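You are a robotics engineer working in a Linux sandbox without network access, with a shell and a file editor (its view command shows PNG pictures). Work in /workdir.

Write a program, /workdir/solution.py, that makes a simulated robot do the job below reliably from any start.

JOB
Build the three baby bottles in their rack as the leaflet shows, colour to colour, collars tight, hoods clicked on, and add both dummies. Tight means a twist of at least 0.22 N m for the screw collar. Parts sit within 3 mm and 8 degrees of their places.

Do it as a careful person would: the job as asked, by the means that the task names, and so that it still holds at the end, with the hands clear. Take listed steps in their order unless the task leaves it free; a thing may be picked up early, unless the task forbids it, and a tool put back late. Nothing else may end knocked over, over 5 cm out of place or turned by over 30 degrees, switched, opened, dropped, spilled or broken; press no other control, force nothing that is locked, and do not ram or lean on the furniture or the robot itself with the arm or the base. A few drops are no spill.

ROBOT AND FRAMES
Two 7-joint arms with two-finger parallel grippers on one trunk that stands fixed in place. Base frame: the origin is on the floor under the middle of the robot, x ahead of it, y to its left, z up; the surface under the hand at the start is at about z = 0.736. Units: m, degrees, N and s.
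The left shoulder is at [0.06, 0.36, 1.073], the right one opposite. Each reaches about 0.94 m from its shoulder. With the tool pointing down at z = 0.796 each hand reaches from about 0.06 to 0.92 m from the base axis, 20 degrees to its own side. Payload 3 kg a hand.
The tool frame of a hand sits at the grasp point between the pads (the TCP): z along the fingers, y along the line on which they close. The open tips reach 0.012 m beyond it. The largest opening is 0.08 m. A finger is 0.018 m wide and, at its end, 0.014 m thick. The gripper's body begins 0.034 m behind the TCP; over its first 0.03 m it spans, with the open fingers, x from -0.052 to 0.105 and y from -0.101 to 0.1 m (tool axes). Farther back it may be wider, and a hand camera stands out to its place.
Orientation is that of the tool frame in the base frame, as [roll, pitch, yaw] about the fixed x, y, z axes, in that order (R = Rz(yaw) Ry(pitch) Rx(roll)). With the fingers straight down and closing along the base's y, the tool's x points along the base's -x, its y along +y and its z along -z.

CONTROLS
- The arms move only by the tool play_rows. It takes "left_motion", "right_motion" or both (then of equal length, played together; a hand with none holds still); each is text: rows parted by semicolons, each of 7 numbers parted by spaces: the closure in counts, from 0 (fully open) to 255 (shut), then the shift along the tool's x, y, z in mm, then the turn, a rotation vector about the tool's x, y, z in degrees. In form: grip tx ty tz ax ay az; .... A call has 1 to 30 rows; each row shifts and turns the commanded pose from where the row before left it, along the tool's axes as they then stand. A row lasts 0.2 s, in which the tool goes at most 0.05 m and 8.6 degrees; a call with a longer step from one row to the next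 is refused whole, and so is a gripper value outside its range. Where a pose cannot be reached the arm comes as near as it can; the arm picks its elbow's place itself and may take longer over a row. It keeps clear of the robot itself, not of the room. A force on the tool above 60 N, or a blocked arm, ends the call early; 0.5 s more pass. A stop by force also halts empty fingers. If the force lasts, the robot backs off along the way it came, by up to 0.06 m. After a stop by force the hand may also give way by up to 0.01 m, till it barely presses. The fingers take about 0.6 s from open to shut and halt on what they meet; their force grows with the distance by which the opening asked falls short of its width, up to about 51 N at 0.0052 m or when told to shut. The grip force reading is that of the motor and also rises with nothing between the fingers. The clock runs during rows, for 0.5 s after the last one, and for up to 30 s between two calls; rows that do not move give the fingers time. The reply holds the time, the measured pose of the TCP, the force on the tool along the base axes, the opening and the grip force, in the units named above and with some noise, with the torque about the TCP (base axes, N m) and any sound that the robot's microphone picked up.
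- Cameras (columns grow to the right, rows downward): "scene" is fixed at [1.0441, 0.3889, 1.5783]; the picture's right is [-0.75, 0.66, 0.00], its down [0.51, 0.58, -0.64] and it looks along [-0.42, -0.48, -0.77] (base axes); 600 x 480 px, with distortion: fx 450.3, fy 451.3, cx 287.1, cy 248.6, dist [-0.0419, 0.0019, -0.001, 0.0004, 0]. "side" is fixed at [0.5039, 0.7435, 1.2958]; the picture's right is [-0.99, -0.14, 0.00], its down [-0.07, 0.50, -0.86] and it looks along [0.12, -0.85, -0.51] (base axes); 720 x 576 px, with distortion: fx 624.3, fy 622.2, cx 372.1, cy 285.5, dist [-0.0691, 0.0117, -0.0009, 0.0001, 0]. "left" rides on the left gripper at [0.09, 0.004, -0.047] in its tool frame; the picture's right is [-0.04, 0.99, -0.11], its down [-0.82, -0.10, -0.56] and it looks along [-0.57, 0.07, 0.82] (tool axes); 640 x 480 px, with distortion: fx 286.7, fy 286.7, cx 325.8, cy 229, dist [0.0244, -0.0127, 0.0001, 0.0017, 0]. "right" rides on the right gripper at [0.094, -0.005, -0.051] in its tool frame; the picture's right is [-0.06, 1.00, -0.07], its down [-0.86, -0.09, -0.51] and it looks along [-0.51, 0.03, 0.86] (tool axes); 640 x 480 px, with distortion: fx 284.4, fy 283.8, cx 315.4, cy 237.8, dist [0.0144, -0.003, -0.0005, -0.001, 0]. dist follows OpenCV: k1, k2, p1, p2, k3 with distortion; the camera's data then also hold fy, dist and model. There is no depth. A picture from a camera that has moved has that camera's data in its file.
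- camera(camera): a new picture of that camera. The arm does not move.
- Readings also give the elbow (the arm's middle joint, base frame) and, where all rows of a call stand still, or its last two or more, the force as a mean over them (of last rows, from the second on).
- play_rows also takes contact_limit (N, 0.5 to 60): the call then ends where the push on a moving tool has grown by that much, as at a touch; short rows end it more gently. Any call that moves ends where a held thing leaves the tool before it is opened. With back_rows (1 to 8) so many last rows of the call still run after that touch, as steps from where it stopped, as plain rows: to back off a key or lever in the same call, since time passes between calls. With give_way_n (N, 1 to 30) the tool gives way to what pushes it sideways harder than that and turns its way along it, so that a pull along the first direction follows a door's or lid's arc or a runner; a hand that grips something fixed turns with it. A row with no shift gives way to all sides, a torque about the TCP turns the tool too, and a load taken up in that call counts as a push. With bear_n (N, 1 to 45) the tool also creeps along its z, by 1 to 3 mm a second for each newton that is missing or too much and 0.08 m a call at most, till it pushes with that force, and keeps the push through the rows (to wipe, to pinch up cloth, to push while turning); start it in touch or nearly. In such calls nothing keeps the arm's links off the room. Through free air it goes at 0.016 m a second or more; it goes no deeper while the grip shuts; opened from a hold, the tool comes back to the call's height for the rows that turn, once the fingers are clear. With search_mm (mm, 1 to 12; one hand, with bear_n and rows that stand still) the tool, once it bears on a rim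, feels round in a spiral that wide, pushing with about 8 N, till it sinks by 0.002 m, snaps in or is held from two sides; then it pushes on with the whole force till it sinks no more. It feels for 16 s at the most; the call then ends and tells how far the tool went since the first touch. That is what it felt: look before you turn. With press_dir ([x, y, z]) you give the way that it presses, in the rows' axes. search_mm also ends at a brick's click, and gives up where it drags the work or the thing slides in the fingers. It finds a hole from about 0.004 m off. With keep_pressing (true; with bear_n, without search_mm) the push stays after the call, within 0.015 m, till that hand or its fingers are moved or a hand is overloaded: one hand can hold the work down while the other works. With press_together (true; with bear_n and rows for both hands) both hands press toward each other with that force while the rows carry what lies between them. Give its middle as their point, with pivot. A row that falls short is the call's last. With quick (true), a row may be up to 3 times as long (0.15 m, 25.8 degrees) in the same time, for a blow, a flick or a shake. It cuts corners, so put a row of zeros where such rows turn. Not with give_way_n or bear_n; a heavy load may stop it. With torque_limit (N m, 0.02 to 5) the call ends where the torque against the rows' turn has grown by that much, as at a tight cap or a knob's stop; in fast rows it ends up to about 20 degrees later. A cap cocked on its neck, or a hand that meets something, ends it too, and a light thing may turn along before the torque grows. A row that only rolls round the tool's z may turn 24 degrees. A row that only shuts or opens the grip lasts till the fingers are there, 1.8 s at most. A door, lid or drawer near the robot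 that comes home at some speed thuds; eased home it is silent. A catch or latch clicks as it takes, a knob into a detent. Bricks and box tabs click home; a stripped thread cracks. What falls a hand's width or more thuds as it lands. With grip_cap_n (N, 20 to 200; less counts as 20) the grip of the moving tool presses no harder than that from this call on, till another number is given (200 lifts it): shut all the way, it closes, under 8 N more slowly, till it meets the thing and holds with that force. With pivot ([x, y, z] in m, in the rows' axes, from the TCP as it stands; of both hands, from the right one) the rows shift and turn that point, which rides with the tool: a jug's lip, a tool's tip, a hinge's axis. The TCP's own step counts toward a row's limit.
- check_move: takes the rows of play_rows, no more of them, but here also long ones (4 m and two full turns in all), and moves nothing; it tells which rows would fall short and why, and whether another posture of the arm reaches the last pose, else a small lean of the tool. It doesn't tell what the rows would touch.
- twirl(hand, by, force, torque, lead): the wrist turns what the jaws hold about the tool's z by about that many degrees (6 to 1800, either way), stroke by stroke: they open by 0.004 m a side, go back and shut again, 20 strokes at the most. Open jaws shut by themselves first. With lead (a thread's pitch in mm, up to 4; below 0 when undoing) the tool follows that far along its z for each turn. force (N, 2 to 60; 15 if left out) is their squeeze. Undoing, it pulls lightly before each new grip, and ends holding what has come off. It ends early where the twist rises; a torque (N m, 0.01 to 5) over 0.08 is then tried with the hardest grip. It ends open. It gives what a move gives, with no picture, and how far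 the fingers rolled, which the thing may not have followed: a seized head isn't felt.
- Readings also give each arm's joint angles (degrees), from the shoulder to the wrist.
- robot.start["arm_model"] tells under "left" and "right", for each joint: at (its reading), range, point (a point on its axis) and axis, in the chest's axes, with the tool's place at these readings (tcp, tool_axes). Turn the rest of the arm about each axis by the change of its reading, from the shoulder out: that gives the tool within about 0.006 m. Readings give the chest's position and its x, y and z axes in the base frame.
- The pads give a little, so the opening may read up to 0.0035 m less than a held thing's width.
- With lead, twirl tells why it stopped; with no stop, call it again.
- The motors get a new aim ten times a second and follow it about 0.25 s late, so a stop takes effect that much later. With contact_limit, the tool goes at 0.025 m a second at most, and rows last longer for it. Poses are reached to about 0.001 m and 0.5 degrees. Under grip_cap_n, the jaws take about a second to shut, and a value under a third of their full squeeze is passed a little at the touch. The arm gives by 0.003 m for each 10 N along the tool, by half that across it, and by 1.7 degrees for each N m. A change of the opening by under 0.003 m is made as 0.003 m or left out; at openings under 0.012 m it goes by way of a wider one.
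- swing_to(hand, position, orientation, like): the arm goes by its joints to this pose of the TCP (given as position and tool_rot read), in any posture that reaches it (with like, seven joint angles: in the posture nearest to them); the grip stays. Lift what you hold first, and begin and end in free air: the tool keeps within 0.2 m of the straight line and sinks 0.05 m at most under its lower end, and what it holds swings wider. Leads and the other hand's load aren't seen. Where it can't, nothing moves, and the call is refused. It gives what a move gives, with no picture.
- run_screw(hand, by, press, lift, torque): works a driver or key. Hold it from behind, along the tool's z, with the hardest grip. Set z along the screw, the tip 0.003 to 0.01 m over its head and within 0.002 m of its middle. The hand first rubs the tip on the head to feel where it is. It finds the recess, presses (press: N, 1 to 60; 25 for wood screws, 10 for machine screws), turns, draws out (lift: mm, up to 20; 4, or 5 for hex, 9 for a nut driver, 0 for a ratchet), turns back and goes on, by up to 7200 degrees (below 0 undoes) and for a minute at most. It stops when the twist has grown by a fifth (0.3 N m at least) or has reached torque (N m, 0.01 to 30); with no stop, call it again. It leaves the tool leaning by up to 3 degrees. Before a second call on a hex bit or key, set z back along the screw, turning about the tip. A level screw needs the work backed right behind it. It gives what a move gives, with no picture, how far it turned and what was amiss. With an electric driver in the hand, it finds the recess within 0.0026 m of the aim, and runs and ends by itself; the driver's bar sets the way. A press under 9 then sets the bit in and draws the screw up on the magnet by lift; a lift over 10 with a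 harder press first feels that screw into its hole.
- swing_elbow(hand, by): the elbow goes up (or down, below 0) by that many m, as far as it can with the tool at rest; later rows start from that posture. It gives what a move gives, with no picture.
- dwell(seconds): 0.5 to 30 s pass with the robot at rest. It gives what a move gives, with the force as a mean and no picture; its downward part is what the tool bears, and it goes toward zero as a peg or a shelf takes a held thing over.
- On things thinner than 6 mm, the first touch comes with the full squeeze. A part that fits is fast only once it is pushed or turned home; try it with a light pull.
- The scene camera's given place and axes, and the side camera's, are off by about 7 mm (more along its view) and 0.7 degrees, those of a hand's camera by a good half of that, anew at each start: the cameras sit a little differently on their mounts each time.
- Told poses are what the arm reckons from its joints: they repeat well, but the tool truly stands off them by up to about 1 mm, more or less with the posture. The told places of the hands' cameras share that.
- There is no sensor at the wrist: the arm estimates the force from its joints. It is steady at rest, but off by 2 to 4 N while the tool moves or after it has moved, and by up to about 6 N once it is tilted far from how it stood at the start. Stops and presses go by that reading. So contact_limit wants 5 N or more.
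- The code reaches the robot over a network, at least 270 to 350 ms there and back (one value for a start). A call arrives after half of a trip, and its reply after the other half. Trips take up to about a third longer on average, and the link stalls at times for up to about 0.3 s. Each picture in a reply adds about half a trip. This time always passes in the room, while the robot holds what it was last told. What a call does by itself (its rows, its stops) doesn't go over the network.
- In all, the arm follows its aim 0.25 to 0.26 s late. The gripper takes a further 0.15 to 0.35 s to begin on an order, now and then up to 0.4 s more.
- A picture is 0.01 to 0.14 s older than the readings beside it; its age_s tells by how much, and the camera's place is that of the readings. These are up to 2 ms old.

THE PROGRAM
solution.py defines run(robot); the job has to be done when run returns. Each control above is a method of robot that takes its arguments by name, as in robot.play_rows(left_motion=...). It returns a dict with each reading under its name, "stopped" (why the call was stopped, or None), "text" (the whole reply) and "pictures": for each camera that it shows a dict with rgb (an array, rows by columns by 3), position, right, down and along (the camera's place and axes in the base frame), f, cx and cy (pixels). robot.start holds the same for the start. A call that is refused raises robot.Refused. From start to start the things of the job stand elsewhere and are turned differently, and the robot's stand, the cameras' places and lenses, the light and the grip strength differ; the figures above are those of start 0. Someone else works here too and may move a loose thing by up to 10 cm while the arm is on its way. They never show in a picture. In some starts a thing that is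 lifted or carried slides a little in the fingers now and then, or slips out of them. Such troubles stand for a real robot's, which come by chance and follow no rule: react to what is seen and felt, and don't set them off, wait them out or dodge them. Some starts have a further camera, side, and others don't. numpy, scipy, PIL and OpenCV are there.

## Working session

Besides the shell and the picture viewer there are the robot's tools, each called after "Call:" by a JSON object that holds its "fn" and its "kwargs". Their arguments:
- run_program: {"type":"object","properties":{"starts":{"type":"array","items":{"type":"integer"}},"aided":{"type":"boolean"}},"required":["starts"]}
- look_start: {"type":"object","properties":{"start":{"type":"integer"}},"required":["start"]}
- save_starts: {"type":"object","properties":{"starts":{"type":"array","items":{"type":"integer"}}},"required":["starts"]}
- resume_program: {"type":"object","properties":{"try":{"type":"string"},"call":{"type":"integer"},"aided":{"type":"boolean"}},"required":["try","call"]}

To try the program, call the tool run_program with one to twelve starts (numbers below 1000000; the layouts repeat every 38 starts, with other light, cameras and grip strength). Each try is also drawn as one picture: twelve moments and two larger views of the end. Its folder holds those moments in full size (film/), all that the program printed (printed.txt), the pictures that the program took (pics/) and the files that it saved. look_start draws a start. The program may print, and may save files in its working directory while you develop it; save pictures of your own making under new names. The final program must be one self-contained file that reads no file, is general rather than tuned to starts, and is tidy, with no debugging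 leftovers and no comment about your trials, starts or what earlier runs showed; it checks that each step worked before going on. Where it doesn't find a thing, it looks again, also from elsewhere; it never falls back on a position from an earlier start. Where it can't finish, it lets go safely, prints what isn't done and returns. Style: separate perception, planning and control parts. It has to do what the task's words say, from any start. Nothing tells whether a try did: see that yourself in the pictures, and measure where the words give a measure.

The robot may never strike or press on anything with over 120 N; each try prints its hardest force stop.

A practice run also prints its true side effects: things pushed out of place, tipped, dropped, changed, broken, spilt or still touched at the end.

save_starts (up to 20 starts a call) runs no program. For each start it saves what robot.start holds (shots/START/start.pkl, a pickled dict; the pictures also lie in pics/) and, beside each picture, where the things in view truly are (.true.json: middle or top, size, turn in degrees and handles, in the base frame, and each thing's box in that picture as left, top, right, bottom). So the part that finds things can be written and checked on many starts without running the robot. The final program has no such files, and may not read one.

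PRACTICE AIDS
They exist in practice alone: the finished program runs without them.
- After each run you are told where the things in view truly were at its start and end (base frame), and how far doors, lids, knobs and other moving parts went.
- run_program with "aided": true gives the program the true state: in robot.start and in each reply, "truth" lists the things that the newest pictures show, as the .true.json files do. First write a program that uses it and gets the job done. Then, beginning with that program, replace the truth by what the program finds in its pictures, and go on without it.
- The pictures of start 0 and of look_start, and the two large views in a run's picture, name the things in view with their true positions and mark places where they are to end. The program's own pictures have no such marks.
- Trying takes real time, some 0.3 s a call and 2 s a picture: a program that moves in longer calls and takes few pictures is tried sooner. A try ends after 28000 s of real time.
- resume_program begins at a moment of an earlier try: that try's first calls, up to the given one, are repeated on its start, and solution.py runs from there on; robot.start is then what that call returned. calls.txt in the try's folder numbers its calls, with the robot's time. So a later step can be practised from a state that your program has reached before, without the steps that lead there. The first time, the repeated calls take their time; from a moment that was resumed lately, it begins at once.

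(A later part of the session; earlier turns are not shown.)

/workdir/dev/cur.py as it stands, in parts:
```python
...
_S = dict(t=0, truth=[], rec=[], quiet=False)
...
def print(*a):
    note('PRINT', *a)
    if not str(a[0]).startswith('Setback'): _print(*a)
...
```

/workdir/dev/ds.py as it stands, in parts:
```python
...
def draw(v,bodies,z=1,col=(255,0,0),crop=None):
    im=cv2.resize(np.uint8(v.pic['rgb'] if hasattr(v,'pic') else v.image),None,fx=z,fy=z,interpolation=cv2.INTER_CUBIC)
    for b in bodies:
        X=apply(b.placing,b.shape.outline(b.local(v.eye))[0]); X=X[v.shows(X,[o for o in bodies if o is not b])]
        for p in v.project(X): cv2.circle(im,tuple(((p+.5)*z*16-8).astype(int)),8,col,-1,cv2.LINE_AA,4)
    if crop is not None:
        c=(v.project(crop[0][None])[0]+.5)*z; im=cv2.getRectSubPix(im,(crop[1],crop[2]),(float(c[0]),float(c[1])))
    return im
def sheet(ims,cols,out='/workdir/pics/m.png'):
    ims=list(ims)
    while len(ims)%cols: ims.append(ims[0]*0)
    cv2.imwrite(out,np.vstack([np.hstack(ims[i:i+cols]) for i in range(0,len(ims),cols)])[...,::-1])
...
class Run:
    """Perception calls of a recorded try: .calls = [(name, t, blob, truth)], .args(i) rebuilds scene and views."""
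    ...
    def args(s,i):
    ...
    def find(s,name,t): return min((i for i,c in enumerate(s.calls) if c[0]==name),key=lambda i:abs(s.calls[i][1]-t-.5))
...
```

```bash
cd /workdir; cat src/p3_hand.py; cat dev/ds.py; cat dev/devtail.py 2>/dev/null | head -80
```

```text
# ----------------------------------------------------------------------------------------------
# Control
# ----------------------------------------------------------------------------------------------

class Hand:
    def __init__(self, robot, side):
        self.robot, self.side, self.sign = robot, side, 1 if side == "left" else -1
        self.arm = Arm(robot.start, side)
        self.camera = Camera(self.picture(), self.arm.tool)
        self.load, self.width = None, 0  # the held part in the tool frame, and its width between the fingers
        self.closure, self.parked, self.fell_short, self.heard = 0, False, False, ""
        self.read(robot.start)

    def read(self, reply):
        def reading(name):
            return np.array(reply[f"{self.side}_{name}"], float)

        attitude = Rotation.from_euler("xyz", reading("tool_rot"), degrees=True).as_matrix()
        self.pose, self.joints = frame(1000 * reading("position"), attitude), reading("joint angles")
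        self.gap, self.force, self.torque = 1000 * reading("finger_gap"), reading("force"), reading("ft_torque")
        self.heard += "".join(row for row in reply["text"].splitlines() if row.startswith("heard"))

    def call(self, control, **arguments):
        """Calls one of the robot's controls; tells whether it ran without a stop."""
        try:
            reply = control(**arguments)
        except self.robot.Refused as refusal:
            raise Setback(f"the robot refused a move: {refusal}") from refusal
        self.read(reply)
        self.fell_short = "out of reach" in reply["text"]
        return not (reply["stopped"] or self.fell_short)

    def picture(self):
        return self.robot.camera(camera=self.side)["pictures"][self.side]

    def look(self):
        return View(self.camera, self.picture(), self.gap)

    def play(self, steps, **options):
        rows = [" ".join([str(self.closure), *(f"{value:.3f}" for value in step)]) for step in steps]
        return all(self.call(self.robot.play_rows, **{f"{self.side}_motion": "; ".join(rows[first:first + 30])}, **options)
                   for first in range(0, len(rows), 30))

    def follow(self, waypoints, stride=48, **options):
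        """Goes through the waypoints, more slowly where the way leads down."""
        poses = [self.pose]
        for waypoint in waypoints:
            steep = unit(waypoint[:3, 3] - poses[-1][:3, 3])[2] < -0.7
            poses.extend(line(poses[-1], waypoint, min(stride, 20) if steep else stride, 8.4))
        return self.play(step_between(np.array(poses[:-1]), np.array(poses[1:])), **options)

    def off(self, pose):
        """How far the tool is from the pose; a degree counts as 1.5 mm."""
        return norm(step_between(self.pose, pose) * [1, 1, 1, 1.5, 1.5, 1.5])

    def check_load(self):
        if self.load:
            self.play(np.zeros((3, 6)))
            if self.gap < 3:
                self.load = None
                raise Setback("the part slipped out of the fingers")

    def reach(self, pose, within=0.9):
        """Goes straight to a pose nearby and corrects what is left over."""
        for _ in range(3):
            if self.off(pose) > within and not self.follow([pose], stride=10):
                self.check_load()
                raise Setback("the hand was stopped")
        if self.off(pose) > within + 2.5:
            raise Setback("the arm falls short")

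    def feel_down(self, pose):
        """Goes gently down to the pose, or until it meets something; tells how far above the pose it ends."""
        for limit in (7, 11):
            if self.follow([pose], stride=3, contact_limit=limit) or self.off(pose) < 3.5:
                break
            self.check_load()
            self.follow([shift(z=self.pose[2, 3] - pose[2, 3] + 2) @ pose])
        return self.pose[2, 3] - pose[2, 3]

    def raise_elbow(self):
        before = self.joints  # dev
        self.call(self.robot.swing_elbow, hand=self.side, by=0.3)
        note(" ELBOW", before, self.joints)  # dev

    def untangle(self):
        """Swings into the planned posture for the present pose; this takes free air all round."""
        self.call(self.robot.swing_to, hand=self.side, position=(self.pose[:3, 3] / 1000).tolist(),
                  orientation=Rotation.from_matrix(self.pose[:3, :3]).as_euler("xyz", degrees=True).tolist(),
                  like=self.arm.solve(self.pose[None])[0][0].tolist())

    def rise(self, height):
        if not self.follow([self.arm.drawn_in(shift(z=height) @ self.pose, least=-9)], stride=15):
            self.check_load()

    def set_opening(self, gap):
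        self.closure = int(np.clip(round(255 * (1 - gap / 80)), 0, 255))

    def open(self, gap):
        self.set_opening(gap)
        self.load = None
        self.play(np.zeros((1, 6)))

    def close(self, force):
        self.closure = 255
        if not self.play(np.zeros((1, 6)), grip_cap_n=force):
            self.play(np.zeros((3, 6)))

    def bear(self, force, steps):
        """Plays the steps while pressing straight down with that force."""
        return self.play(steps, bear_n=force, press_dir=(-self.pose[2, :3]).round(3).tolist())


class Wrench:
    """Turns a collar by its narrow top. Pressed onto the rack, the bottle holds against the twist."""
    SIDE_PUSH = 12

    def __init__(self, hand, poses, collar, height):
        self.hand, self.home, self.sweep, self.collar, self.height = hand, poses[0], 10 * (len(poses) - 1), collar, height
        self.opening, self.pace = hand.gap, 20 if tilt_of(poses[0]) > 179 else 8

    def turning(self, angle, pace):
        count = int(np.ceil(abs(angle) / pace))
        return np.tile(step_between(self.home, spun(self.home, self.collar.centre, -angle / count)), (count, 1))

    def shifting(self, offset):
        return np.append(np.asarray(offset) @ self.hand.pose[:3, :3], np.zeros(3))

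    def take_hold(self):
        for _ in range(3):
            self.hand.reach(shift(z=self.height) @ self.home, within=0.8)
            self.hand.close(200)
            excess = self.hand.gap + 2 - COLLAR_TOP[1] * self.collar.scale
            if abs(excess) < 3:
                return
            note(" REGRIP", excess)  # dev
            self.hand.open(self.opening)
            self.home = shift(z=1.7 * np.sign(excess)) @ self.home
        raise Setback("the fingers missed the collar")

    def let_go(self, angle):
        self.hand.open(self.opening)
        self.hand.play([self.shifting([0, 0, 14]), *self.turning(-angle, self.pace)])

    def run_down(self, angle):
        for _ in range(int(np.ceil(angle / self.sweep))):
            self.take_hold()
            z = self.hand.pose[2, 3]  # dev
            self.hand.bear(18, [*np.zeros((4, 6)), *self.turning(self.sweep, self.pace)])
            note(" run", self.sweep, self.height, z - self.home[2, 3], self.hand.pose[2, 3] - self.home[2, 3], self.hand.gap / self.collar.scale, stack_truth(self.collar, self.hand))  # dev
            self.height = max(0, self.height - THREAD_PITCH * self.sweep / 360)
            self.let_go(self.sweep)

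    def twist(self, sideways, harder):
        """Turns on in small steps under a hard press, and tells the mean twist that this takes."""
        hand, twists, offset = self.hand, [], np.zeros(3)
        self.take_hold()
        start, rest, idle = hand.pose[:3, 3], hand.force, [hand.torque[2]]
        hand.bear(45, np.zeros((5, 6)))
        idle.append(hand.torque[2])
        for _ in range(11):
            push = self.SIDE_PUSH - 3 * max(0, (hand.pose[:3, 3] - start) @ sideways - 3.5)
            lack = 0.3 * (hand.force - rest + push * sideways) * [1, 1, 0]
            if harder:
                hand.play(self.turning(4, 2) + self.shifting(lack + [0, 0, 0.3 * (hand.force[2] - 52)]) / 2)
            else:
                hand.bear(45, self.turning(4, 2) + self.shifting(lack) / 2)
            offset += lack
            twists.append(hand.torque[2])
        force, away = hand.force - rest, hand.pose[:3, 3] - start  # dev
        hand.bear(45, self.turning(4, 1) - self.shifting(offset) / 4)
        hand.bear(15, np.zeros((4, 6)))
        hand.open(self.opening)
        idle.append(hand.torque[2])
        hand.play([self.shifting([0, 0, 14])])
        idle.append(hand.torque[2])
        hand.play(self.turning(-48, self.pace))
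        note(" twist", np.mean(twists[2:]) - np.mean(idle), np.int32(100 * np.array(twists)).tolist(), np.int32(100 * np.array(idle)).tolist(), -force @ sideways, force[2], away @ sideways, away[2], stack_truth(self.collar, hand))  # dev
        return np.mean(twists[2:]) - np.mean(idle)
import sys,pickle,glob,time
import numpy as np
np.set_printoptions(precision=2,suppress=True,linewidth=220)
src=''.join(open(f).read() for f in sorted(glob.glob('/workdir/src/p*.py'))); open('/workdir/dev/cur.py','w').write(src+open('/workdir/dev/devtail.py').read())
from cur import *
import cur
del print
def load(d):
    st,L,Q=pickle.load(open(d+'/log.pkl','rb'))
    cams={s:Camera(st['pictures'][s],Arm(st,s).tool) for s in('left','right')}; V=[]; T={}
    for side,tag,pic,tr in [(s,'start',st['pictures'][s],st['truth']) for s in cams]+L:
        v=View(cams[side],pic,80); v.tag=tag; v.side=side; v.pic=pic; V.append(v)
        for t in tr: T[(t['name'],tuple(np.round(np.array(t['centre'])*1000)))]=t
    out=[]
    for t in T.values():
        t=dict(t,kind=t['name'].split()[1],c=1000*np.array(t['centre']))
        if all(norm(t['c']-o['c'])>5 for o in out): out.append(t)
    return st,cams,V,out
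DIRS=sorted(glob.glob('/workdir/runs/01[56]_start*'))
def draw(v,bodies,z=1,col=(255,0,0),crop=None):
    im=cv2.resize(np.uint8(v.pic['rgb'] if hasattr(v,'pic') else v.image),None,fx=z,fy=z,interpolation=cv2.INTER_CUBIC)
    for b in bodies:
        X=apply(b.placing,b.shape.outline(b.local(v.eye))[0]); X=X[v.shows(X,[o for o in bodies if o is not b])]
        for p in v.project(X): cv2.circle(im,tuple(((p+.5)*z*16-8).astype(int)),8,col,-1,cv2.LINE_AA,4)
    if crop is not None:
        c=(v.project(crop[0][None])[0]+.5)*z; im=cv2.getRectSubPix(im,(crop[1],crop[2]),(float(c[0]),float(c[1])))
    return im
def sheet(ims,cols,out='/workdir/pics/m.png'):
    ims=list(ims)
    while len(ims)%cols: ims.append(ims[0]*0)
    cv2.imwrite(out,np.vstack([np.hstack(ims[i:i+cols]) for i in range(0,len(ims),cols)])[...,::-1])
def loadcal(d):
    st,cams,V,T=load(d); p,k,C=pickle.load(open(d+'/cal.pkl','rb'))
    for s,c in cams.items(): c.mount,c.gains,c.chromas=C[s]; c.chromas[:TABLE]=CHROMAS[:TABLE]
    for v in V: v.develop()
    return 500*(st['left_position'][1]+st['right_position'][1]),cams,V,T,Body('rack',p,k)

class Run:
    """Perception calls of a recorded try: .calls = [(name, t, blob, truth)], .args(i) rebuilds scene and views."""
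    def __init__(s,d):
        s.d=d=d if '/' in d else glob.glob('/workdir/runs/'+d)[0]
        s.st,s.rec=pickle.load(open(d+'/rec.pkl','rb')); s.calls,C=pickle.load(open(d+'/sights.pkl','rb')); s.cams={}; s.V={}
        for k,v in C.items(): s.cams[k]=c=Camera.__new__(Camera); vars(c).update(v); c.chromas[:TABLE]=CHROMAS[:TABLE]
        s.files=sorted([f for f in glob.glob(d+'/pics/*.png') if '/000_' not in f],key=lambda f:int(f.split('/')[-1].split('_')[0])); s.shots=[r for n,k,r in s.rec if n=='camera']
    def view(s,key):
        if key not in s.V:
            i,side,gap=key; pic=dict(s.shots[i]['pictures'][side],rgb=cv2.imread(s.files[i])[...,::-1].copy())
            if len(s.V)>30: s.V.clear()
            v=s.V[key]=View(s.cams[side],pic,gap); v.pic=pic; v.key=key; v.file=s.files[i]
        return s.V[key]
    def args(s,i):
        memo={}
        def b(x):
            if isinstance(x,dict) and '@' in x:
                if x['@']=='View': return s.view(x['key'])
                if id(x) not in memo:
                    c=getattr(cur,x['@']); memo[id(x)]=o=c.__new__(c); vars(o).update({k:b(v) for k,v in x.items() if k!='@'})
                return memo[id(x)]
            if isinstance(x,dict): return {k:b(v) for k,v in x.items()}
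            if isinstance(x,(list,tuple)): return type(x)(b(y) for y in x)
            return x
        return b(pickle.loads(s.calls[i][2]))
    def find(s,name,t): return min((i for i,c in enumerate(s.calls) if c[0]==name),key=lambda i:abs(s.calls[i][1]-t-.5))
    def redo(s,i):
        a,k=s.args(i); return getattr(Scene,s.calls[i][0])(*a,**k)
def plan_view(sc,z=.6):
    im=np.full((int(900*z),int(1700*z),3),255,np.uint8); f=lambda p:(int((sc.middle+850-p[1])*z),int((1150-p[0])*z))
    for p in sc.free_spots: cv2.circle(im,f(p),1,(200,255,200),-1)
    for p in sc.walls: cv2.circle(im,f(p),2,(0,0,0),-1)
    for b in sc.bodies():
        for p in b.points: cv2.circle(im,f(p),0,(150,150,150) if b.colour==ANY else (0,0,255),-1)
    for b in sc.loose: cv2.putText(im,b.name,f(b.centre),0,.4,(255,0,0))
    return im


# ---- dev only ----
import pickle as _pk, time as _time, traceback as _tb
_S = dict(t=0, truth=[], rec=[], quiet=False)
def _f(x):
    if isinstance(x, (float, np.floating)) or (isinstance(x, np.ndarray) and x.ndim == 0): return ('%.2f' if abs(x) < 10 else '%.1f') % x
    if isinstance(x, np.ndarray): return '[' + ' '.join('%.1f' % v for v in x.ravel()) + ']'
    return str(x)
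_LINES = []
def note(*a):
    _LINES.append('%4d ' % _S['t'] + ' '.join(_f(x) for x in a))
    if _S.get('echo'): _print(_LINES[-1])
_print = print
def print(*a):
    note('PRINT', *a)
    if not str(a[0]).startswith('Setback'): _print(*a)
def true_off(body, axes):
    T = [t for t in _S['truth'] if body.kind == t['name'].split()[1] and norm(1000 * np.array(t['centre']) - body.centre) < 30]
    return 'true%s t%d' % (_f((1000 * np.array(T[0]['centre']) - body.centre) @ axes[:3, :3]), T[0]['tilt']) if T else ''
def stack_truth(seat, hand):
    if not _S['truth']: return ''
    T = {t['name'].split()[1]: t for t in _S['truth'] if norm(1000 * np.array(t['centre'][:2]) - seat.centre[:2]) < 15}
    if 'collar' in T and 'bottle' in T: return 'b %d rel %d dz %d' % (T['bottle']['yaw'], (T['bottle']['yaw'] - T['collar']['yaw']) % 360, 1000 * (T['collar']['centre'][2] - T['bottle']['centre'][2]) + .5)
    return 'b %d' % T['bottle']['yaw'] if 'bottle' in T else ''
class _Rec:
    def __init__(s, robot): s.robot = robot; s.start = robot.start; s.Refused = robot.Refused
    def __getattr__(s, name):
        def call(**k):
            try: r = getattr(s.robot, name)(**k)
            except s.robot.Refused as e:
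                note('REFUSED', name, e); _S['rec'].append((name, k, None)); raise
            _S['rec'].append((name, k, {**r, 'pictures': {c: {a: b for a, b in p.items() if a != 'rgb'} for c, p in (r.get('pictures') or {}).items()}}))
            _S['t'] = r.get('time_s', _S['t']); _S['truth'] = r.get('truth') or _S['truth']
            if name != 'camera':
                ex = [l for l in r['text'].split('\n') if not l.startswith(('left_', 'right_', 'time_s', 'chest', 'left joints', 'right joints', 'stops so far', 'stopped in'))]
                if ex or (r['stopped'] and 'contact_limit' not in k): note('   >>', str(r['stopped'])[:100], ' | '.join(ex)[:200])
            return r
        return call
_S['sights'] = []; _S['cams'] = {}
_look = Hand.look
def _tagged(hand):
    v = _look(hand); v.key = (sum(c[0] == 'camera' for c in _S['rec']) - 1, hand.side, v.gap); _S['cams'][hand.side] = hand.camera; return v
Hand.look = _tagged
def _logged(name):
    f = getattr(Scene, name)
    def g(*a, **k):
        top = not _S.get('depth'); _S['depth'] = _S.get('depth', 0) + 1
        try:
            if top and _S['rec']: _S['sights'].append((name, _S['t'], _pk.dumps(_plain((a, k))), _S['truth']))
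            return f(*a, **k)
        finally: _S['depth'] -= 1
    setattr(Scene, name, g)
def _plain(x, memo=None):
    memo = {} if memo is None else memo
    if isinstance(x, View): return {'@': 'View', 'key': x.key}
    if isinstance(x, (Scene, Body, Step)):
        if id(x) not in memo:
            memo[id(x)] = d = {'@': type(x).__name__}; d.update({k: _plain(v, memo) for k, v in vars(x).items()})
        return memo[id(x)]
    if isinstance(x, (list, tuple)): return type(x)(_plain(y, memo) for y in x)
    if isinstance(x, dict): return {k: _plain(v, memo) for k, v in x.items()}
    return np.float32(x) if isinstance(x, np.ndarray) and x.size > 100 else x
for _n in ('find_rack', 'take_stock', 'update', 'track_rack', 'track', 'held', 'aim', 'sighting'): _logged(_n)
_run = run
def run(robot):
    t0, c0 = _time.time(), _time.process_time()
    try: _run(_Rec(robot))
    except Exception: print(_tb.format_exc()[-900:])
    _print('setbacks', sum('PRINT Setback' in l for l in _LINES), 'twists', *[l.split()[2] for l in _LINES if l[6:11] == 'twist'])
    note('real', _time.time() - t0, 'cpu', _time.process_time() - c0)
    if not _S.get('echo'):
        _pk.dump(({k: v for k, v in robot.start.items() if k != 'pictures'}, _S['rec']), open('rec.pkl', 'wb')); _pk.dump((_S['sights'], {k: vars(c) for k, c in _S['cams'].items()}), open('sights.pkl', 'wb')); open('notes.txt', 'w').write('\n'.join(_LINES) + '\n')
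```

```bash
cd /workdir; for s in 2 4 10 35; do echo == $s; grep -E "PRINT|RELAY|FISH|DETOUR|NO HOME|REGRIP|stopped|thud" runs/023_start$s/notes.txt | cut -c1-170; done; ls runs/023_start0 runs/023_start0/film | head -30
```

```text
== 2
 276 PRINT Setback with the vent at the yellow ring: the fingers missed the part.
1154 PRINT All three bottles are built and both dummies are in.
== 4
  91 RELAY collar right 26.7 15 [540.0 -130.9 749.5] 0.00
 246 PRINT Setback with the bottle at the yellow ring: the part does not sit right.
 896    >> stopped in row 8 (left hand): the held thing left the tool; the commanded pose is now the measured o heard: thud
 897 PRINT Setback with the hood at the blue ring: the part slipped out of the fingers.
 916 PRINT Setback with the hood at the blue ring: no hand gets at the part.
 945 PRINT Setback with the hood at the blue ring: no hand gets at the part.
 978 PRINT Setback with the hood at the blue ring: no hand gets at the part.
1007 PRINT Setback with the hood at the blue ring: no hand gets at the part.
1038 PRINT Setback with the hood at the blue ring: no hand gets at the part.
1185 RELAY dummy right 183.7 -68 [492.5 229.1 753.3] 64.0
1290 PRINT Setback with the hood at the blue ring: no hand gets at the part.
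1323 PRINT Setback with the hood at the blue ring: no hand gets at the part.
1350 PRINT Setback with the hood at the blue ring: no hand gets at the part.
1394 PRINT Setback with the hood at the blue ring: no hand gets at the part.
1423 PRINT Setback with the hood at the blue ring: no hand gets at the part.
1473 PRINT Not done: the hood at the blue ring.
== 10
 365 PRINT Setback with the teat at the blue ring: the rack is not where it was.
1052 PRINT Setback with the hood at the yellow ring: the part is not where it was.
1195 PRINT Setback with dummy 2: the rack is not where it was.
1203    >> stopped in row 14 (right hand): the held thing left the tool; the commanded pose is now the measured heard: thud
1205 PRINT Setback with dummy 2: the part slipped out of the fingers.
1297 PRINT All three bottles are built and both dummies are in.
== 35
 268    >> stopped in row 4 (left hand): the held thing left the tool; the commanded pose is now the measured o 
 270 PRINT Setback with the vent at the green ring: the part slipped out of the fingers.
 666 PRINT Setback with the collar at the green ring: the part is not where it was.
1106 RELAY dummy right 53.0 -15 [420.0 4.0 765.8] 0.00
1197 RELAY dummy right 203.6 -60 [492.9 4.0 760.7] 64.0
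1243 RELAY dummy right 83.5 -28 [500.0 4.0 765.8] 0.00
1351 PRINT All three bottles are built and both dummies are in.
runs/023_start0:
calls.txt
film
film.png
notes.txt
pics
printed.txt
rec.pkl
sights.pkl
solution.py

runs/023_start0/film:
00_0s.png
01_39s.png
02_95s.png
03_153s.png
04_247s.png
05_346s.png
06_540s.png
07_747s.png
08_921s.png
09_1086s.png
10_1341s.png
11_1514s.png
```

```bash
cd /workdir; cat src/p0_head.py src/p1a_shapes.py
```

```text
"""Builds three baby bottles in their rack and adds both dummies.

Lengths are in mm, angles in degrees and poses are 4 x 4 matrices in the base frame.
The file runs from shapes over perception, planning and control to the job itself.
"""
import copy
import itertools
from dataclasses import dataclass, replace
from functools import cache, cached_property, partial

import cv2
import numpy as np
from scipy import ndimage
from scipy.spatial.transform import Rotation


class Setback(Exception):
    """A step did not work out; the job looks again and tries anew."""


# ----------------------------------------------------------------------------------------------
# Geometry (all of it also takes stacks of poses)
# ----------------------------------------------------------------------------------------------

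def norm(vectors):
    return np.linalg.norm(vectors, axis=-1)


def unit(vectors):
    return vectors / (norm(vectors)[..., None] + 1e-12)


def frame(position=(0, 0, 0), rotation=np.eye(3)):
    position, rotation = np.asarray(position, float), np.asarray(rotation, float)
    pose = np.zeros(np.broadcast_shapes(position.shape[:-1], rotation.shape[:-2]) + (4, 4))
    pose[..., :3, :3], pose[..., :3, 3], pose[..., 3, 3] = rotation, position, 1
    return pose


def shift(x=0, y=0, z=0):
    return frame(np.stack(np.broadcast_arrays(x, y, z), -1))


def rotation(vector):
    return Rotation.from_rotvec(vector, degrees=True).as_matrix()


def turn(axis, angle):
    return frame(rotation=rotation(np.multiply.outer(angle, np.eye(3)["xyz".index(axis)])))


def motion(step):
    """The pose change given by a shift and a rotation vector."""
    return frame(step[..., :3], rotation(step[..., 3:]))


def step_between(start, end):
    """The shift and rotation vector, in the axes of start, that lead to end."""
    change = np.linalg.inv(start) @ end
    return np.concatenate([change[..., :3, 3], Rotation.from_matrix(change[..., :3, :3]).as_rotvec(degrees=True)], -1)


def apply(pose, points):
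    return np.asarray(points, float) @ np.swapaxes(pose[..., :3, :3], -1, -2) + pose[..., None, :3, 3]


def squared_up(axes):
    left, _, right = np.linalg.svd(axes)
    return left @ right


def tilt_of(pose):
    return np.degrees(np.arccos(np.clip(pose[..., 2, 2], -1, 1)))


def combinations(*values):
    return np.array(list(itertools.product(*values)), float).T


DOWN = frame(rotation=np.diag([-1, 1, -1]))


# ----------------------------------------------------------------------------------------------
# Shapes
# ----------------------------------------------------------------------------------------------

BLUE, GREEN, YELLOW, ORANGE, PINK, GREY, WHITE, TABLE, PALE, DARK, OWN, ANY = range(12)
COLOUR_NAMES = {BLUE: "blue ", GREEN: "green ", YELLOW: "yellow "}


def revolve(radial, axial, angles):
    return np.stack(np.broadcast_arrays(radial * np.cos(angles), radial * np.sin(angles), axial), -1)


def evenly(start, end, spacing, least=1):
    count = max(least, round(abs(end - start) / spacing))
    return start + (np.arange(count) + 0.5) * (end - start) / count


class Lathe:
    """A turned solid, given by corners (radius, height, paint up to the next corner)."""

    def __init__(self, corners, at=(0, 0, 0)):
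        self.at, corners = np.array(at, float), np.array(corners, float)
        self.starts, self.sides = corners[:-1, :2], np.diff(corners[:, :2], axis=0)
        normals = unit(self.sides[:, ::-1] * [1, -1])
        creases, skin, self.flanks = [], [], []
        for index, (start, side, normal) in enumerate(zip(self.starts, self.sides, normals)):
            if index:
                angles = evenly(0, 2 * np.pi, 2.5 / start[0], 12)
                creases.append(np.stack([self.at + revolve(*start, angles), revolve(1, 0, angles + np.pi / 2),
                                         revolve(*normals[index - 1], angles), revolve(*normal, angles)], 1))
            if abs(normal[0]) > 0.15:
                self.flanks += [(*(start + share * side), *normal) for share in evenly(0, 1, 2.5 / norm(side))]
            for share in evenly(0, 1, 5 / norm(side)):
                radius, height = start + share * side
                angles = evenly(0, 2 * np.pi, 5 / radius, 6)
                skin.append(np.column_stack([self.at + revolve(radius, height, angles), revolve(*normal, angles),
                                             np.full(len(angles), corners[index, 2])]))
        self.creases, self.skin, self.flanks = np.concatenate(creases), np.concatenate(skin), np.array(self.flanks)

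    def grazed(self, eye):
        """Points and tangents where the line of sight grazes the round flanks."""
        eye = eye - self.at
        radius, height, outward, upward = self.flanks.T
        cosine = (radius - upward * (eye[2] - height) / outward) / (norm(eye[:2]) + 1e-9)
        radius, height, outward, upward = self.flanks[abs(cosine) < 1].T
        angles = np.arctan2(eye[1], eye[0]) + np.outer([-1, 1], np.arccos(cosine[abs(cosine) < 1]))
        return np.stack([self.at + revolve(radius, height, angles), revolve(-upward, outward, angles)], 2).reshape(-1, 2, 3)

    def hides(self, points, eye):
        rays, points = unit(eye - points), points - self.at
        rise = np.where(abs(self.sides[:, 1]) < 0.01, 0.01, self.sides[:, 1])
        slope = self.sides[:, 0] / rise
        radius, growth = self.starts[:, 0] + slope * (points[:, 2:] - self.starts[:, 1]), slope * rays[:, 2:]
        square = (rays[:, :2] ** 2).sum(1, keepdims=True) - growth ** 2 + 1e-12
        linear = (points[:, :2] * rays[:, :2]).sum(1, keepdims=True) - radius * growth
        root = linear ** 2 - square * ((points[:, :2] ** 2).sum(1, keepdims=True) - radius ** 2)
        way = (np.multiply.outer([-1, 1], np.sqrt(abs(root))) - linear) / square
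        share = (points[:, 2:] + way * rays[:, 2:] - self.starts[:, 1]) / rise
        return ((root > 0) & (way > 0.5) & (abs(share - 0.5) <= 0.5)).any((0, 2))


class Block:
    """A cuboid, given by its spans along x, y and z."""

    def __init__(self, *spans, paint=ANY):
        self.spans, self.paint = np.sort(np.array(spans, float)), paint
        self.corners = combinations(*self.spans).T

    def grid(self, fixed, spacing):
        return combinations(*[[span[fixed[axis]]] if axis in fixed else evenly(*span, spacing)
                              for axis, span in enumerate(self.spans)]).T

    @cached_property
    def creases(self):
        axes = np.eye(3)
        return np.concatenate([
            np.stack(np.broadcast_arrays(self.grid({one: first, other: second}, 6), axes[3 - one - other],
                                         (2 * first - 1) * axes[one], (2 * second - 1) * axes[other]), 1)
            for one, other in ((0, 1), (0, 2), (1, 2)) for first in (0, 1) for second in (0, 1)])

    @cached_property
    def skin(self):
        return np.array([(*point, *((2 * end - 1) * np.eye(3)[axis]), self.paint)
                         for axis in range(3) for end in (0, 1) for point in self.grid({axis: end}, 12)])

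    def grazed(self, eye):
        return np.zeros((0, 2, 3))

    def hides(self, points, eye):
        ways = np.sort((self.spans - points[..., None]) / (unit(eye - points)[..., None] + 1e-12))
        enters, leaves = ways[..., 0].max(1), ways[..., 1].min(1)
        return (leaves > np.maximum(enters, 0.5)) & (enters < norm(eye - points))

    def distance(self, points):
        beyond = abs(points - self.spans.mean(1)) - np.diff(self.spans)[:, 0] / 2
        return norm(np.maximum(beyond, 0)) + np.minimum(beyond.max(-1), 0)


class Shape:
    def __init__(self, *solids):
        self.solids = solids
        self.creases = np.concatenate([solid.creases for solid in solids])
        self.sharp = (self.creases[:, 2] * self.creases[:, 3]).sum(1) < 0.82
        skin = np.concatenate([solid.skin for solid in solids])
        self.points, self.normals, self.paints = skin[:, :3], skin[:, 3:6], skin[:, 6].astype(int)
        self.height, self.radius = self.creases[:, 0, 2].max(), norm(self.creases[:, 0, :2]).max()

    def hides(self, points, eye):
        return np.any([solid.hides(points, eye) for solid in self.solids], 0)

    def outline(self, eye):
        """Pairs of points, 0.1 mm apart, along all the edges that the eye can see."""
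        facing = np.einsum("nkj,nj->nk", self.creases[:, 2:], eye - self.creases[:, 0]) > 0
        shown = np.where(self.sharp, facing.any(1), facing[:, 0] ^ facing[:, 1])
        edges = np.concatenate([self.creases[shown, :2]] + [solid.grazed(eye) for solid in self.solids])
        edges = edges[~self.hides(edges[:, 0], eye)]
        return np.stack([edges[:, 0], edges[:, 0] + 0.1 * edges[:, 1]])


def tube(outer, inner, height, paint, at):
    return Lathe([(outer + 0.5, 0, ANY), (outer, 0, paint), (outer, height, paint), (inner, height, ANY),
                  (inner, 0, ANY), (inner - 0.5, 0, ANY)], at)


PLATE = 6.3
RINGS = {BLUE: (-90, 21, PLATE), GREEN: (0, 21, PLATE), YELLOW: (90, 21, PLATE)}
POSTS = [(-45, -33, PLATE), (45, -33, PLATE)]
LEAFLET_LEAN = 62
SHAPES = {
    "bottle": Shape(Lathe([(0, 0, ANY), (25, 0, ANY), (25, 80, ANY), (23, 86.1, ANY), (17.7, 90.3, ANY),
                           (17.6, 104.5, ANY), (14.7, 104.5, ANY), (14.7, 90, ANY)]),
                    Lathe([(25, 49.2, ANY), (25.1, 49.2, OWN), (25.1, 75.9, ANY), (25, 75.9, ANY)])),
    "vent": Shape(Lathe([(0, 0, ANY), (4.7, 0, PALE), (4.8, 39, PALE), (13.8, 39, PALE), (13.9, 44.5, ANY),
                         (16.9, 44.7, ANY), (16.9, 47.9, PALE), (6.3, 47.9, PALE), (6.4, 58.3, ANY),
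                         (5, 60.2, PALE), (0, 60.4, ANY)])),
    "teat": Shape(Lathe([(0, 0, ORANGE), (17.3, 0, ANY), (17.3, 1.8, ORANGE), (12.6, 1.8, ORANGE),
                         (12.6, 10.4, ORANGE), (10.5, 17.1, ORANGE), (5.2, 24.1, ORANGE), (5.9, 31, ORANGE),
                         (4.2, 36.3, ORANGE), (0, 36.8, ANY)])),
    "collar": Shape(Lathe([(0, 0, DARK), (18, 0.1, ANY), (18, 0, OWN), (22.4, 0, OWN), (22.4, 16.5, OWN),
                           (19.4, 17.3, OWN), (19.4, 24.1, OWN), (13.2, 24.1, ANY), (13.2, 24, DARK), (0, 24, ANY)])),
    "hood": Shape(Lathe([(0, 0, DARK), (19.7, 0.1, ANY), (19.7, 0, OWN), (22.4, 0, OWN), (22.4, 16.6, OWN),
                         (20.5, 30.1, OWN), (15, 37.3, OWN), (0, 37.3, ANY)])),
    "dummy": Shape(Lathe([(0, 0, ORANGE), (3.1, 0, ORANGE), (6.1, 2.1, ORANGE), (6.6, 7.9, ORANGE),
                          (4.4, 20, ORANGE), (4.5, 24, PINK), (20.1, 24.5, ANY), (20.1, 27.5, PINK),
                          (8.2, 28.7, PALE), (8.4, 38.4, PALE), (6.6, 42, PALE), (0, 42.3, ANY)])),
    "rack": Shape(Block((-127.3, 127.3), (-60.4, 60.4), (2, PLATE), paint=WHITE),
                  *[tube(29.8, 25.7, 20.7, colour, at) for colour, at in RINGS.items()],
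                  *[tube(10.9, 7.2, 28.2, ANY, at) for at in POSTS]),
    "strip": Shape(Block((-137.5, 137.5), (-27.6, 27.6), (0, 3.7)),
                   *[tube(8.7, 5.7, 40.5, ANY, (x, 0, 3.7)) for x in (-114, -57, 0)],
                   *[tube(10.8, 7.1, 29, ANY, (x, 0, 3.7)) for x in (57, 114)]),
    "leaflet": Shape(Block((0, 305), (-216, 216), (-0.5, 0), paint=WHITE)),
}
PAINTS = {"vent": GREY, "teat": ORANGE, "dummy": PINK}
SEAT_HEIGHTS = {"bottle": 6.8, "vent": 67, "teat": 115.7, "collar": 100.3, "hood": 119, "dummy": 9.8}
THREAD_START, THREAD_PITCH = 106.6, 4
SOFT = {"teat": 0.717, "hood": 0.94}  # what a grip leaves of their width, at least
BULGE = np.array([-0.27, 1, 0.1])  # how a squashed part's three sizes go with its width
GUIDES = {"vent": "bottle", "teat": "vent", "collar": "bottle", "hood": "collar"}  # what each part centres on
FALLEN_TILTS = {"bottle": (90,), "vent": (75, 132), "teat": (110,), "collar": (90,), "hood": (92,), "dummy": (60, 131)}


def hand_blocks(gap):
    """The finger tips, finger roots, palm, housing, camera and wrist in the tool frame."""
    fingers = [Block((-width, width), (side * gap / 2, side * (gap / 2 + thickness)), span)
               for width, thickness, span in ((9, 14, (-10, 12)), (11, 27, (-34, -10))) for side in (-1, 1)]
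    return fingers + [Block((-20, 20), (-103, 103), (-60, -34)), Block((-25, 25), (-104, 104), (-100, -60)),
                      Block((-33, 33), (-104, 104), (-145, -100)), Block((-53, -25), (-16, 16), (-84, -41)),
                      Block((25, 80), (-8, 8), (-90, -55)), Block((68, 112), (-24, 24), (-76, -31)),
                      Block((-46, 46), (-46, 46), (-260, -110))]


@dataclass(eq=False)
class Body:
    kind: str
    pose: np.ndarray
    scale: float = 1.0
    colour: int = ANY
    squash: float = 1.0  # what a grip leaves of its width along y

    @property
    def stretch(self):
        return self.scale * self.squash ** BULGE

    @property
    def shape(self):
        return SHAPES[self.kind]

    @property
    def name(self):
        return COLOUR_NAMES.get(self.colour, "") + self.kind

    @property
    def placing(self):
        return self.pose * [*self.stretch, 1]

    @property
    def centre(self):
        return self.at(self.shape.height / 2)

    @property
    def size(self):
        return self.scale * np.hypot(self.shape.radius, self.shape.height / 2)

    @property
    def points(self):
        return apply(self.placing, self.shape.points)

    def at(self, height):
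        return self.pose[:3, 3] + self.scale * height * self.pose[:3, 2]

    def local(self, points):
        return (points - self.pose[:3, 3]) @ self.pose[:3, :3] / self.stretch

    def hides(self, points, eye):
        hidden = norm(np.cross(unit(points - eye), self.centre - eye)) < self.size
        if hidden.any():
            hidden[hidden] = self.shape.hides(self.local(points[hidden]), self.local(eye))
        return hidden

    def moved(self, change):
        return replace(self, pose=change @ self.pose)
```

```bash
cd /workdir; cat src/p1b_view.py
```

```text
# ----------------------------------------------------------------------------------------------
# Perception
# ----------------------------------------------------------------------------------------------

CHROMAS = np.float32([(-0.46, -0.29), (-0.22, 0.33), (0.4, 0.45), (0.39, 0.27), (0.23, -0.1), (-0.11, -0.045),
                      (0, 0), (-0.32, -0.03)])  # from BLUE to TABLE, under white light
CONVINCING = 0.28  # the likeness from which a thing counts as seen
FINGER, OUTSIDE = 1, 2  # what may cover a pixel
TABLE_LEVEL = 738  # only a first guess; the rack tells the true height


def camera_pose(picture):
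    return frame(1000 * np.array(picture["position"]),
                 squared_up(np.array([picture["right"], picture["down"], picture["along"]]).T))


def chroma(rgb):
    """Hue and saturation as a point in a plane."""
    return rgb @ np.float32([[1, 0], [-0.5, 0.866], [-0.5, -0.866]]) / (rgb.max(-1, keepdims=True) + 8)


def sample(image, pixels):
    count = pixels.size // 2
    sheet = np.resize(np.float32(pixels), (count // 64 + 1, 64, 2))
    values = cv2.remap(image, sheet, None, cv2.INTER_CUBIC, borderMode=cv2.BORDER_REPLICATE)
    return values.reshape(-1, 3)[:count].reshape(pixels.shape[:-1] + (3,))


class Camera:
    """A hand camera; its true mount and its colour cast are measured on the rack."""

    def __init__(self, picture, tool):
        self.told_mount = self.mount = np.linalg.inv(tool) @ camera_pose(picture)
        self.focal = np.array([picture["f"], picture.get("fy", picture["f"])])
        self.middle = np.array([picture["cx"], picture["cy"]])
        self.distortion = np.array(picture.get("dist", np.zeros(5)))
        self.size = np.array(picture["rgb"].shape[1::-1])
        self.gains, self.chromas = np.ones(3, np.float32), CHROMAS.copy()

    def balance(self, white, table):
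        self.gains = np.float32(white.mean() / white)
        shades = chroma(table * self.gains)
        self.chromas[TABLE] = np.median(shades[shades[:, 0] <= np.percentile(shades[:, 0], 50)], 0)

    def classify(self, image):
        """For each pixel, how likely each colour from BLUE to DARK is, from 0 to 255."""
        steps = np.arange(-100, 101) / 100
        likelihood = np.exp(-norm(combinations(steps, steps).T[:, None] - self.chromas) / 0.025)
        chances = likelihood / (likelihood.sum(1, keepdims=True) + 3e-5)
        chances = np.column_stack([chances, chances[:, GREY] + chances[:, WHITE]]).reshape(201, 201, -1)
        shade, value = np.int32(100.5 + 100 * chroma(image * self.gains)), image.max(-1)
        dark = (2.5 - 4 * value / np.median(value)).clip(0, 1)
        return np.dstack([np.uint8(255 * chances)[shade[..., 0], shade[..., 1]], np.uint8(255 * dark)])

    def project(self, points):
        flat = points[..., :2] / np.maximum(points[..., 2:], 1)
        square = np.minimum((flat ** 2).sum(-1, keepdims=True), 2.5)
        radial, skew = self.distortion[:2], self.distortion[[3, 2]]
        stretch = 1 + square * (radial[0] + square * radial[1]) + 2 * (flat.clip(-2, 2) @ skew)[..., None]
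        return (flat * stretch + square * skew) * self.focal + self.middle


def edge_layers(image):
    """For each pixel, how clearly an edge runs in each of twelve directions, from 0 to 255."""
    right, down = (cv2.Sobel(image, -1, *order, scale=0.25) for order in ((1, 0), (0, 1)))
    xx, xy, yy = (product.sum(-1) for product in (right * right, right * down, down * down))
    layers = []
    for cosine, sine in np.float32(revolve(1, 0, np.arange(12) * np.pi / 12)[:, :2]):
        along = xx * cosine ** 2 + 2 * xy * cosine * sine + yy * sine ** 2
        layers.append(np.uint8(255 * ((xx + yy - 4 * along) / (xx + yy + 2 * along + 150)).clip(0, 1)))
    return np.dstack(layers)


class View:
    def __init__(self, camera, picture, gap):
        self.camera, self.gap, self.fingers = camera, gap, hand_blocks(gap)[:5]
        self.tool = camera_pose(picture) @ np.linalg.inv(camera.told_mount)
        self.image = cv2.GaussianBlur(np.float32(picture["rgb"]), (0, 0), 0.7)
        self.edges = edge_layers(self.image)
        self.develop()

    def develop(self):
        """Works out what depends on the camera's calibration: the colours, and what the fingers cover."""
        self.paints = self.camera.classify(self.image)
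        self.covered = np.pad(np.zeros(self.camera.size[::-1] - 8, np.uint8), 4, constant_values=OUTSIDE)
        for block in self.fingers:
            corners = apply(np.linalg.inv(self.camera.mount), combinations(*(block.spans + [-1, 1])).T)
            cv2.fillConvexPoly(self.covered[4:-4, 4:-4], cv2.convexHull(np.int32(self.camera.project(corners) - 4)), FINGER)

    @property
    def pose(self):
        return self.tool @ self.camera.mount

    @property
    def eye(self):
        return self.pose[:3, 3]

    def project(self, points):
        pose = self.pose
        return self.camera.project((points - pose[:3, 3]) @ pose[:3, :3])

    def cells(self, pixels):
        cells = (pixels + 0.5).clip(0, self.camera.size - 1).astype(int)
        return cells[..., 1], cells[..., 0]

    def shows(self, points, others=()):
        cover = self.covered[self.cells(self.project(points))]
        shown, in_hand = cover == 0, (cover == FINGER) & (norm(points - self.tool[:3, 3]) < 45)
        if in_hand.any():
            local = apply(np.linalg.inv(self.tool), points[in_hand])
            shown[in_hand] = ~np.any([block.hides(local, self.camera.mount[:3, 3]) for block in self.fingers], 0)
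        for other in others:
            shown[shown] = ~other.hides(points[shown], self.eye)
        return shown

    def colours(self, points):
        return sample(self.image, self.project(points)).clip(0)

    def pixels_per_mm(self, point):
        return self.camera.focal[0] / max(30, (point - self.eye) @ self.pose[:3, 2])

    def outline(self, body, others):
        outline = body.shape.outline(body.local(self.eye))
        return outline[:, self.shows(apply(body.placing, outline[0]), others)]

    def edges_near(self, outline, reach):
        """For each outline point: the nearest edge in the picture, its normal and its weight."""
        pixels, ahead = self.project(outline)
        along = unit(ahead - pixels)
        normals = along[:, ::-1] * [1, -1]
        offsets = np.arange(-np.ceil(2 * reach + 1.5), np.ceil(2 * reach + 1.5) + 0.1, 0.5)
        line = pixels[:, None] + offsets[:, None] * normals[:, None]
        profile = sum(sample(self.image, line + aside * along[:, None]) for aside in (-1, 0, 1)) / 3
        slope = norm(profile[:, 2:] - profile[:, :-2])
        before, here, after = slope[:, :-2], slope[:, 1:-1], slope[:, 2:]
        merit = (here >= before) * (here > after) * here / (here + 8) * np.exp(-(offsets[2:-2] / reach) ** 2 / 2)
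        best = np.arange(len(pixels)), merit.argmax(1)
        bend = np.minimum(before[best] - 2 * here[best] + after[best], -1e-3)
        offset = offsets[2:-2][best[1]] + (0.25 * (before[best] - after[best]) / bend).clip(-0.5, 0.5)
        return pixels + offset[:, None] * normals, normals, (merit[best] > 0) / (1 + 36 / (here[best] ** 2 + 1e-6))


def fit(build, spread, views, reaches, others=()):
    """The body build(values) whose outline lies best on the pictures' edges.

    The values are expected within about +-spread; reaches tells, round by round, how far to seek an edge.
    """
    spread = np.array(spread, float)
    values, nudges = np.zeros(len(spread)), np.diag(spread)[spread > 0]
    for reach in reaches:
        body, sights, trust, width = build(values), [], [], []
        for view in views:
            outline = view.outline(body, others)
            if outline.shape[1] > 8:
                pixels = max(1, reach * view.pixels_per_mm(body.centre))
                edges, normals, weights = view.edges_near(apply(body.placing, outline), pixels)
                sights.append((view, outline[0], edges, normals))
                trust.extend(weights)
                width.extend([pixels / 2] * len(weights))
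        if not sights:
            break

        def misses(trial):
            placing = build(trial).placing
            return np.concatenate([((view.project(apply(placing, points)) - edges) * normals).sum(1)
                                   for view, points, edges, normals in sights])

        miss = misses(values)
        slopes = np.array([misses(values + nudge / 100) - miss for nudge in nudges]) * 100
        step = np.zeros(len(nudges))
        for _ in range(4):
            weighted = slopes * trust / (1 + ((miss + step @ slopes) / width) ** 2)
            step = -np.linalg.solve(weighted @ slopes.T + 5 * np.eye(len(step)),
                                    weighted @ miss + 5 * values[spread > 0] / spread[spread > 0])
        values = values + step @ nudges
    return build(values)


def refine(body, spread, views, reaches, others=(), about=None):
    """Fits the body's pose; spread bounds its shifts and turns in the frame 'about' (else round its centre)."""
    about = frame(body.centre) if about is None else about
    back = np.linalg.inv(about)
    return fit(lambda values: body.moved(about @ motion(values) @ back), spread, views, reaches, others)


def edge_match(body, views, others=(), shifts=np.zeros(3)):
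    """The share of the body's outline that runs along edges in the pictures."""
    right, total = 0, 8
    for view in views:
        pixels, ahead = view.project(apply(body.placing, view.outline(body, others)))
        directions = np.round(np.arctan2(*(ahead - pixels).T[::-1]) * 12 / np.pi).astype(int) % 12
        slide = view.project(body.centre + shifts) - view.project(body.centre)
        right += view.edges[(*view.cells(pixels + slide[..., None, :]), directions)].sum(-1) / 255
        total += len(pixels)
    return right / total


def paint_match(body, views, others=(), shifts=np.zeros(3)):
    """The share of the body's visible skin that has its proper colour; small patches count for more."""
    right, total, points = 0, 1e-6, body.points
    paints = np.where(body.shape.paints == OWN, body.colour, body.shape.paints)
    for view in views:
        facing = (body.shape.normals * unit(body.local(view.eye) - body.shape.points)).sum(1)
        seen = np.flatnonzero((facing > 0.1) & (paints != ANY))
        seen = seen[view.shows(points[seen], [body, *others])]
        weights = facing[seen] / np.sqrt(np.bincount(paints[seen], facing[seen])[paints[seen]] + 3)
        slide = view.project(body.centre + shifts) - view.project(body.centre)
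        right += view.paints[(*view.cells(view.project(points[seen]) + slide[..., None, :]), paints[seen])] @ weights
        total += 255 * weights.sum()
    return right / total


def likeness(body, views, others=(), shifts=np.zeros(3)):
    weight = 0.5 if body.kind == "bottle" else 1  # its band is see-through and pales when seen aslant
    return edge_match(body, views, others, shifts) * paint_match(body, views, others, shifts) ** weight


def slid(body, distance, views, others=()):
    """The likeness and the body after it is slid over the table to where it matches best."""
    steps = np.arange(-distance, distance + 0.1, 2)
    shifts = combinations(steps, steps, [0]).T
    scores = likeness(body, views, others, shifts)
    return scores.max(), body.moved(frame(shifts[scores.argmax()]))


class Chart:
    """What several views agree on over a patch of the table."""
    CELL = 5

    def __init__(self, views, middle, half_sizes):
        self.views = views
        self.cells = np.stack(np.meshgrid(*[at + np.arange(-half, half + 1, self.CELL)
                                            for at, half in zip(middle, half_sizes)], indexing="ij"), -1)

    def votes(self, level):
        """For each cell at that height: the votes for each colour, and how many views cast them."""
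        points = np.insert(self.cells.reshape(-1, 2), 2, level, 1)
        votes, voters = np.zeros((len(points), DARK + 1)), np.zeros(len(points))
        for view in self.views:
            shown = np.flatnonzero(norm(points - view.eye) < 640)
            shown = shown[view.shows(points[shown])]
            votes[shown] += view.paints[view.cells(view.project(points[shown]))] / 255
            voters[shown] += 1
        return votes.reshape(self.cells.shape[:2] + (-1,)), voters.reshape(self.cells.shape[:2] + (1,))

    def colours(self, level):
        votes, voters = self.votes(level)
        return votes / (voters + 0.5)

    def bare(self, level):
        """1 where some view has seen the bare table."""
        votes, voters = self.votes(level)
        return (votes[..., TABLE] / (0.6 + 0.25 * voters[..., 0])).clip(0, 1)

    def best_place(self, marks, yaws, level):
        """The pose at which the marks (layer, points) gather the most."""
        best = []
        for yaw in yaws:
            score = 0
            for layer, points in marks:
                stencil = np.zeros((121, 121))
                np.add.at(stencil, tuple(np.int32(apply(turn("z", yaw), points)[:, :2].T / self.CELL + 60.5)), 1)
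                score = score + cv2.filter2D(layer, -1, stencil / len(points), borderType=cv2.BORDER_CONSTANT)
            best.append((score.max(), yaw, *self.cells.reshape(-1, 2)[score.argmax()]))
        _, yaw, x, y = max(best)
        return shift(x, y, level) @ turn("z", yaw)

    def peaks(self, level, colours):
        """(strength, colour, point) for each blob of these colours."""
        heights = level + np.arange(8, 75, 11)
        volume, peaks = np.stack([self.colours(height) for height in heights], 2), []
        for colour in colours:
            blobs = ndimage.gaussian_filter(volume[..., colour], (2.2, 2.2, 0.4) if colour <= YELLOW else (1.5, 1.5, 0.4))
            for row, column, layer in np.argwhere((blobs == ndimage.maximum_filter(blobs, (7, 7, 5))) & (blobs > 0.18)):
                peaks.append((blobs[row, column, layer], colour, np.append(self.cells[row, column], heights[layer])))
        return sorted(peaks, key=lambda peak: -peak[0])


def patch(x_span, y_span):
    return combinations(evenly(*x_span, 5), evenly(*y_span, 5), [0]).T


def border(half_length, half_width):
    points = patch((-half_length - 15, half_length + 15), (-half_width - 15, half_width + 15))
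    return points[(abs(points[:, :2]) > [half_length, half_width]).any(1)]


def spot_rack(chart, level):
    plate, rings = chart.colours(level + PLATE), chart.colours(level + 20)
    marks = [(rings[..., colour], at + revolve(np.array([[24], [28], [32]]), 0, np.arange(40) / 6.37).reshape(-1, 3))
             for colour, at in RINGS.items()]
    marks += [(plate[..., WHITE], patch((-115, 115), (-55, -10))), (plate[..., TABLE], border(135, 66))]
    return Body("rack", chart.best_place(marks, range(0, 360, 5), level))


def resized(body, values):
    return replace(body, pose=body.pose @ shift(*values[:3]) @ turn("z", values[3]), scale=body.scale + values[4])


def calibrate(rack, views, cameras):
    """Fits the rack's pose and size together with the cameras' mounts."""
    def build(values):
        for camera, change in zip(cameras, values[5:].reshape(-1, 6)):
            camera.mount = camera.told_mount @ motion(change)
        return resized(rack, values)

    return fit(build, [10, 10, 10, 4, 0.06] + [4, 4, 6, 0.5, 0.5, 0.5] * len(cameras),
               [view for view in views if norm(view.eye - rack.centre) < 540], (9, 9, 6, 6, 4, 3, 2, 1.5, 1, 1))
```

```bash
cd /workdir/dev; export OMP_NUM_THREADS=1 OPENBLAS_NUM_THREADS=1; cat > a1.py <<'E'
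from ds import *
r=Run('023_start0'); cur._S['echo']=1
ims=[]
for nm,t in (('track',967),('track',982),('track',1118),('track',1188)):
    i=r.find(nm,t); a,k=r.args(i); sc,part,views=a
    tr=[x for x in r.calls[i][3] if 'hood' in x['name']]
    print([(x['name'],np.round(1000*np.array(x['centre'])),x['tilt'],x['yaw']) for x in tr])
    ims.append(draw(views[0],[],2,crop=(part.centre,400,400))); ims.append(draw(views[0],[part],2,crop=(part.centre,400,400)))
sheet(ims,4)
E
python3 a1.py
```

```text
[('bottle hood', array([788.,  28., 874.]), 0, 17.0), ('bottle hood', array([ 474., -104.,  757.]), 113, -126.0)]
[('bottle hood', array([788.,  28., 874.]), 0, 17.0), ('bottle hood', array([ 474., -104.,  757.]), 113, -126.0)]
[('bottle hood', array([788.,  28., 874.]), 0, 17.0), ('bottle hood', array([ 474., -104.,  757.]), 113, -126.0)]
[('bottle hood', array([788.,  28., 874.]), 0, 17.0), ('bottle hood', array([ 474., -104.,  757.]), 113, -126.0)]
```

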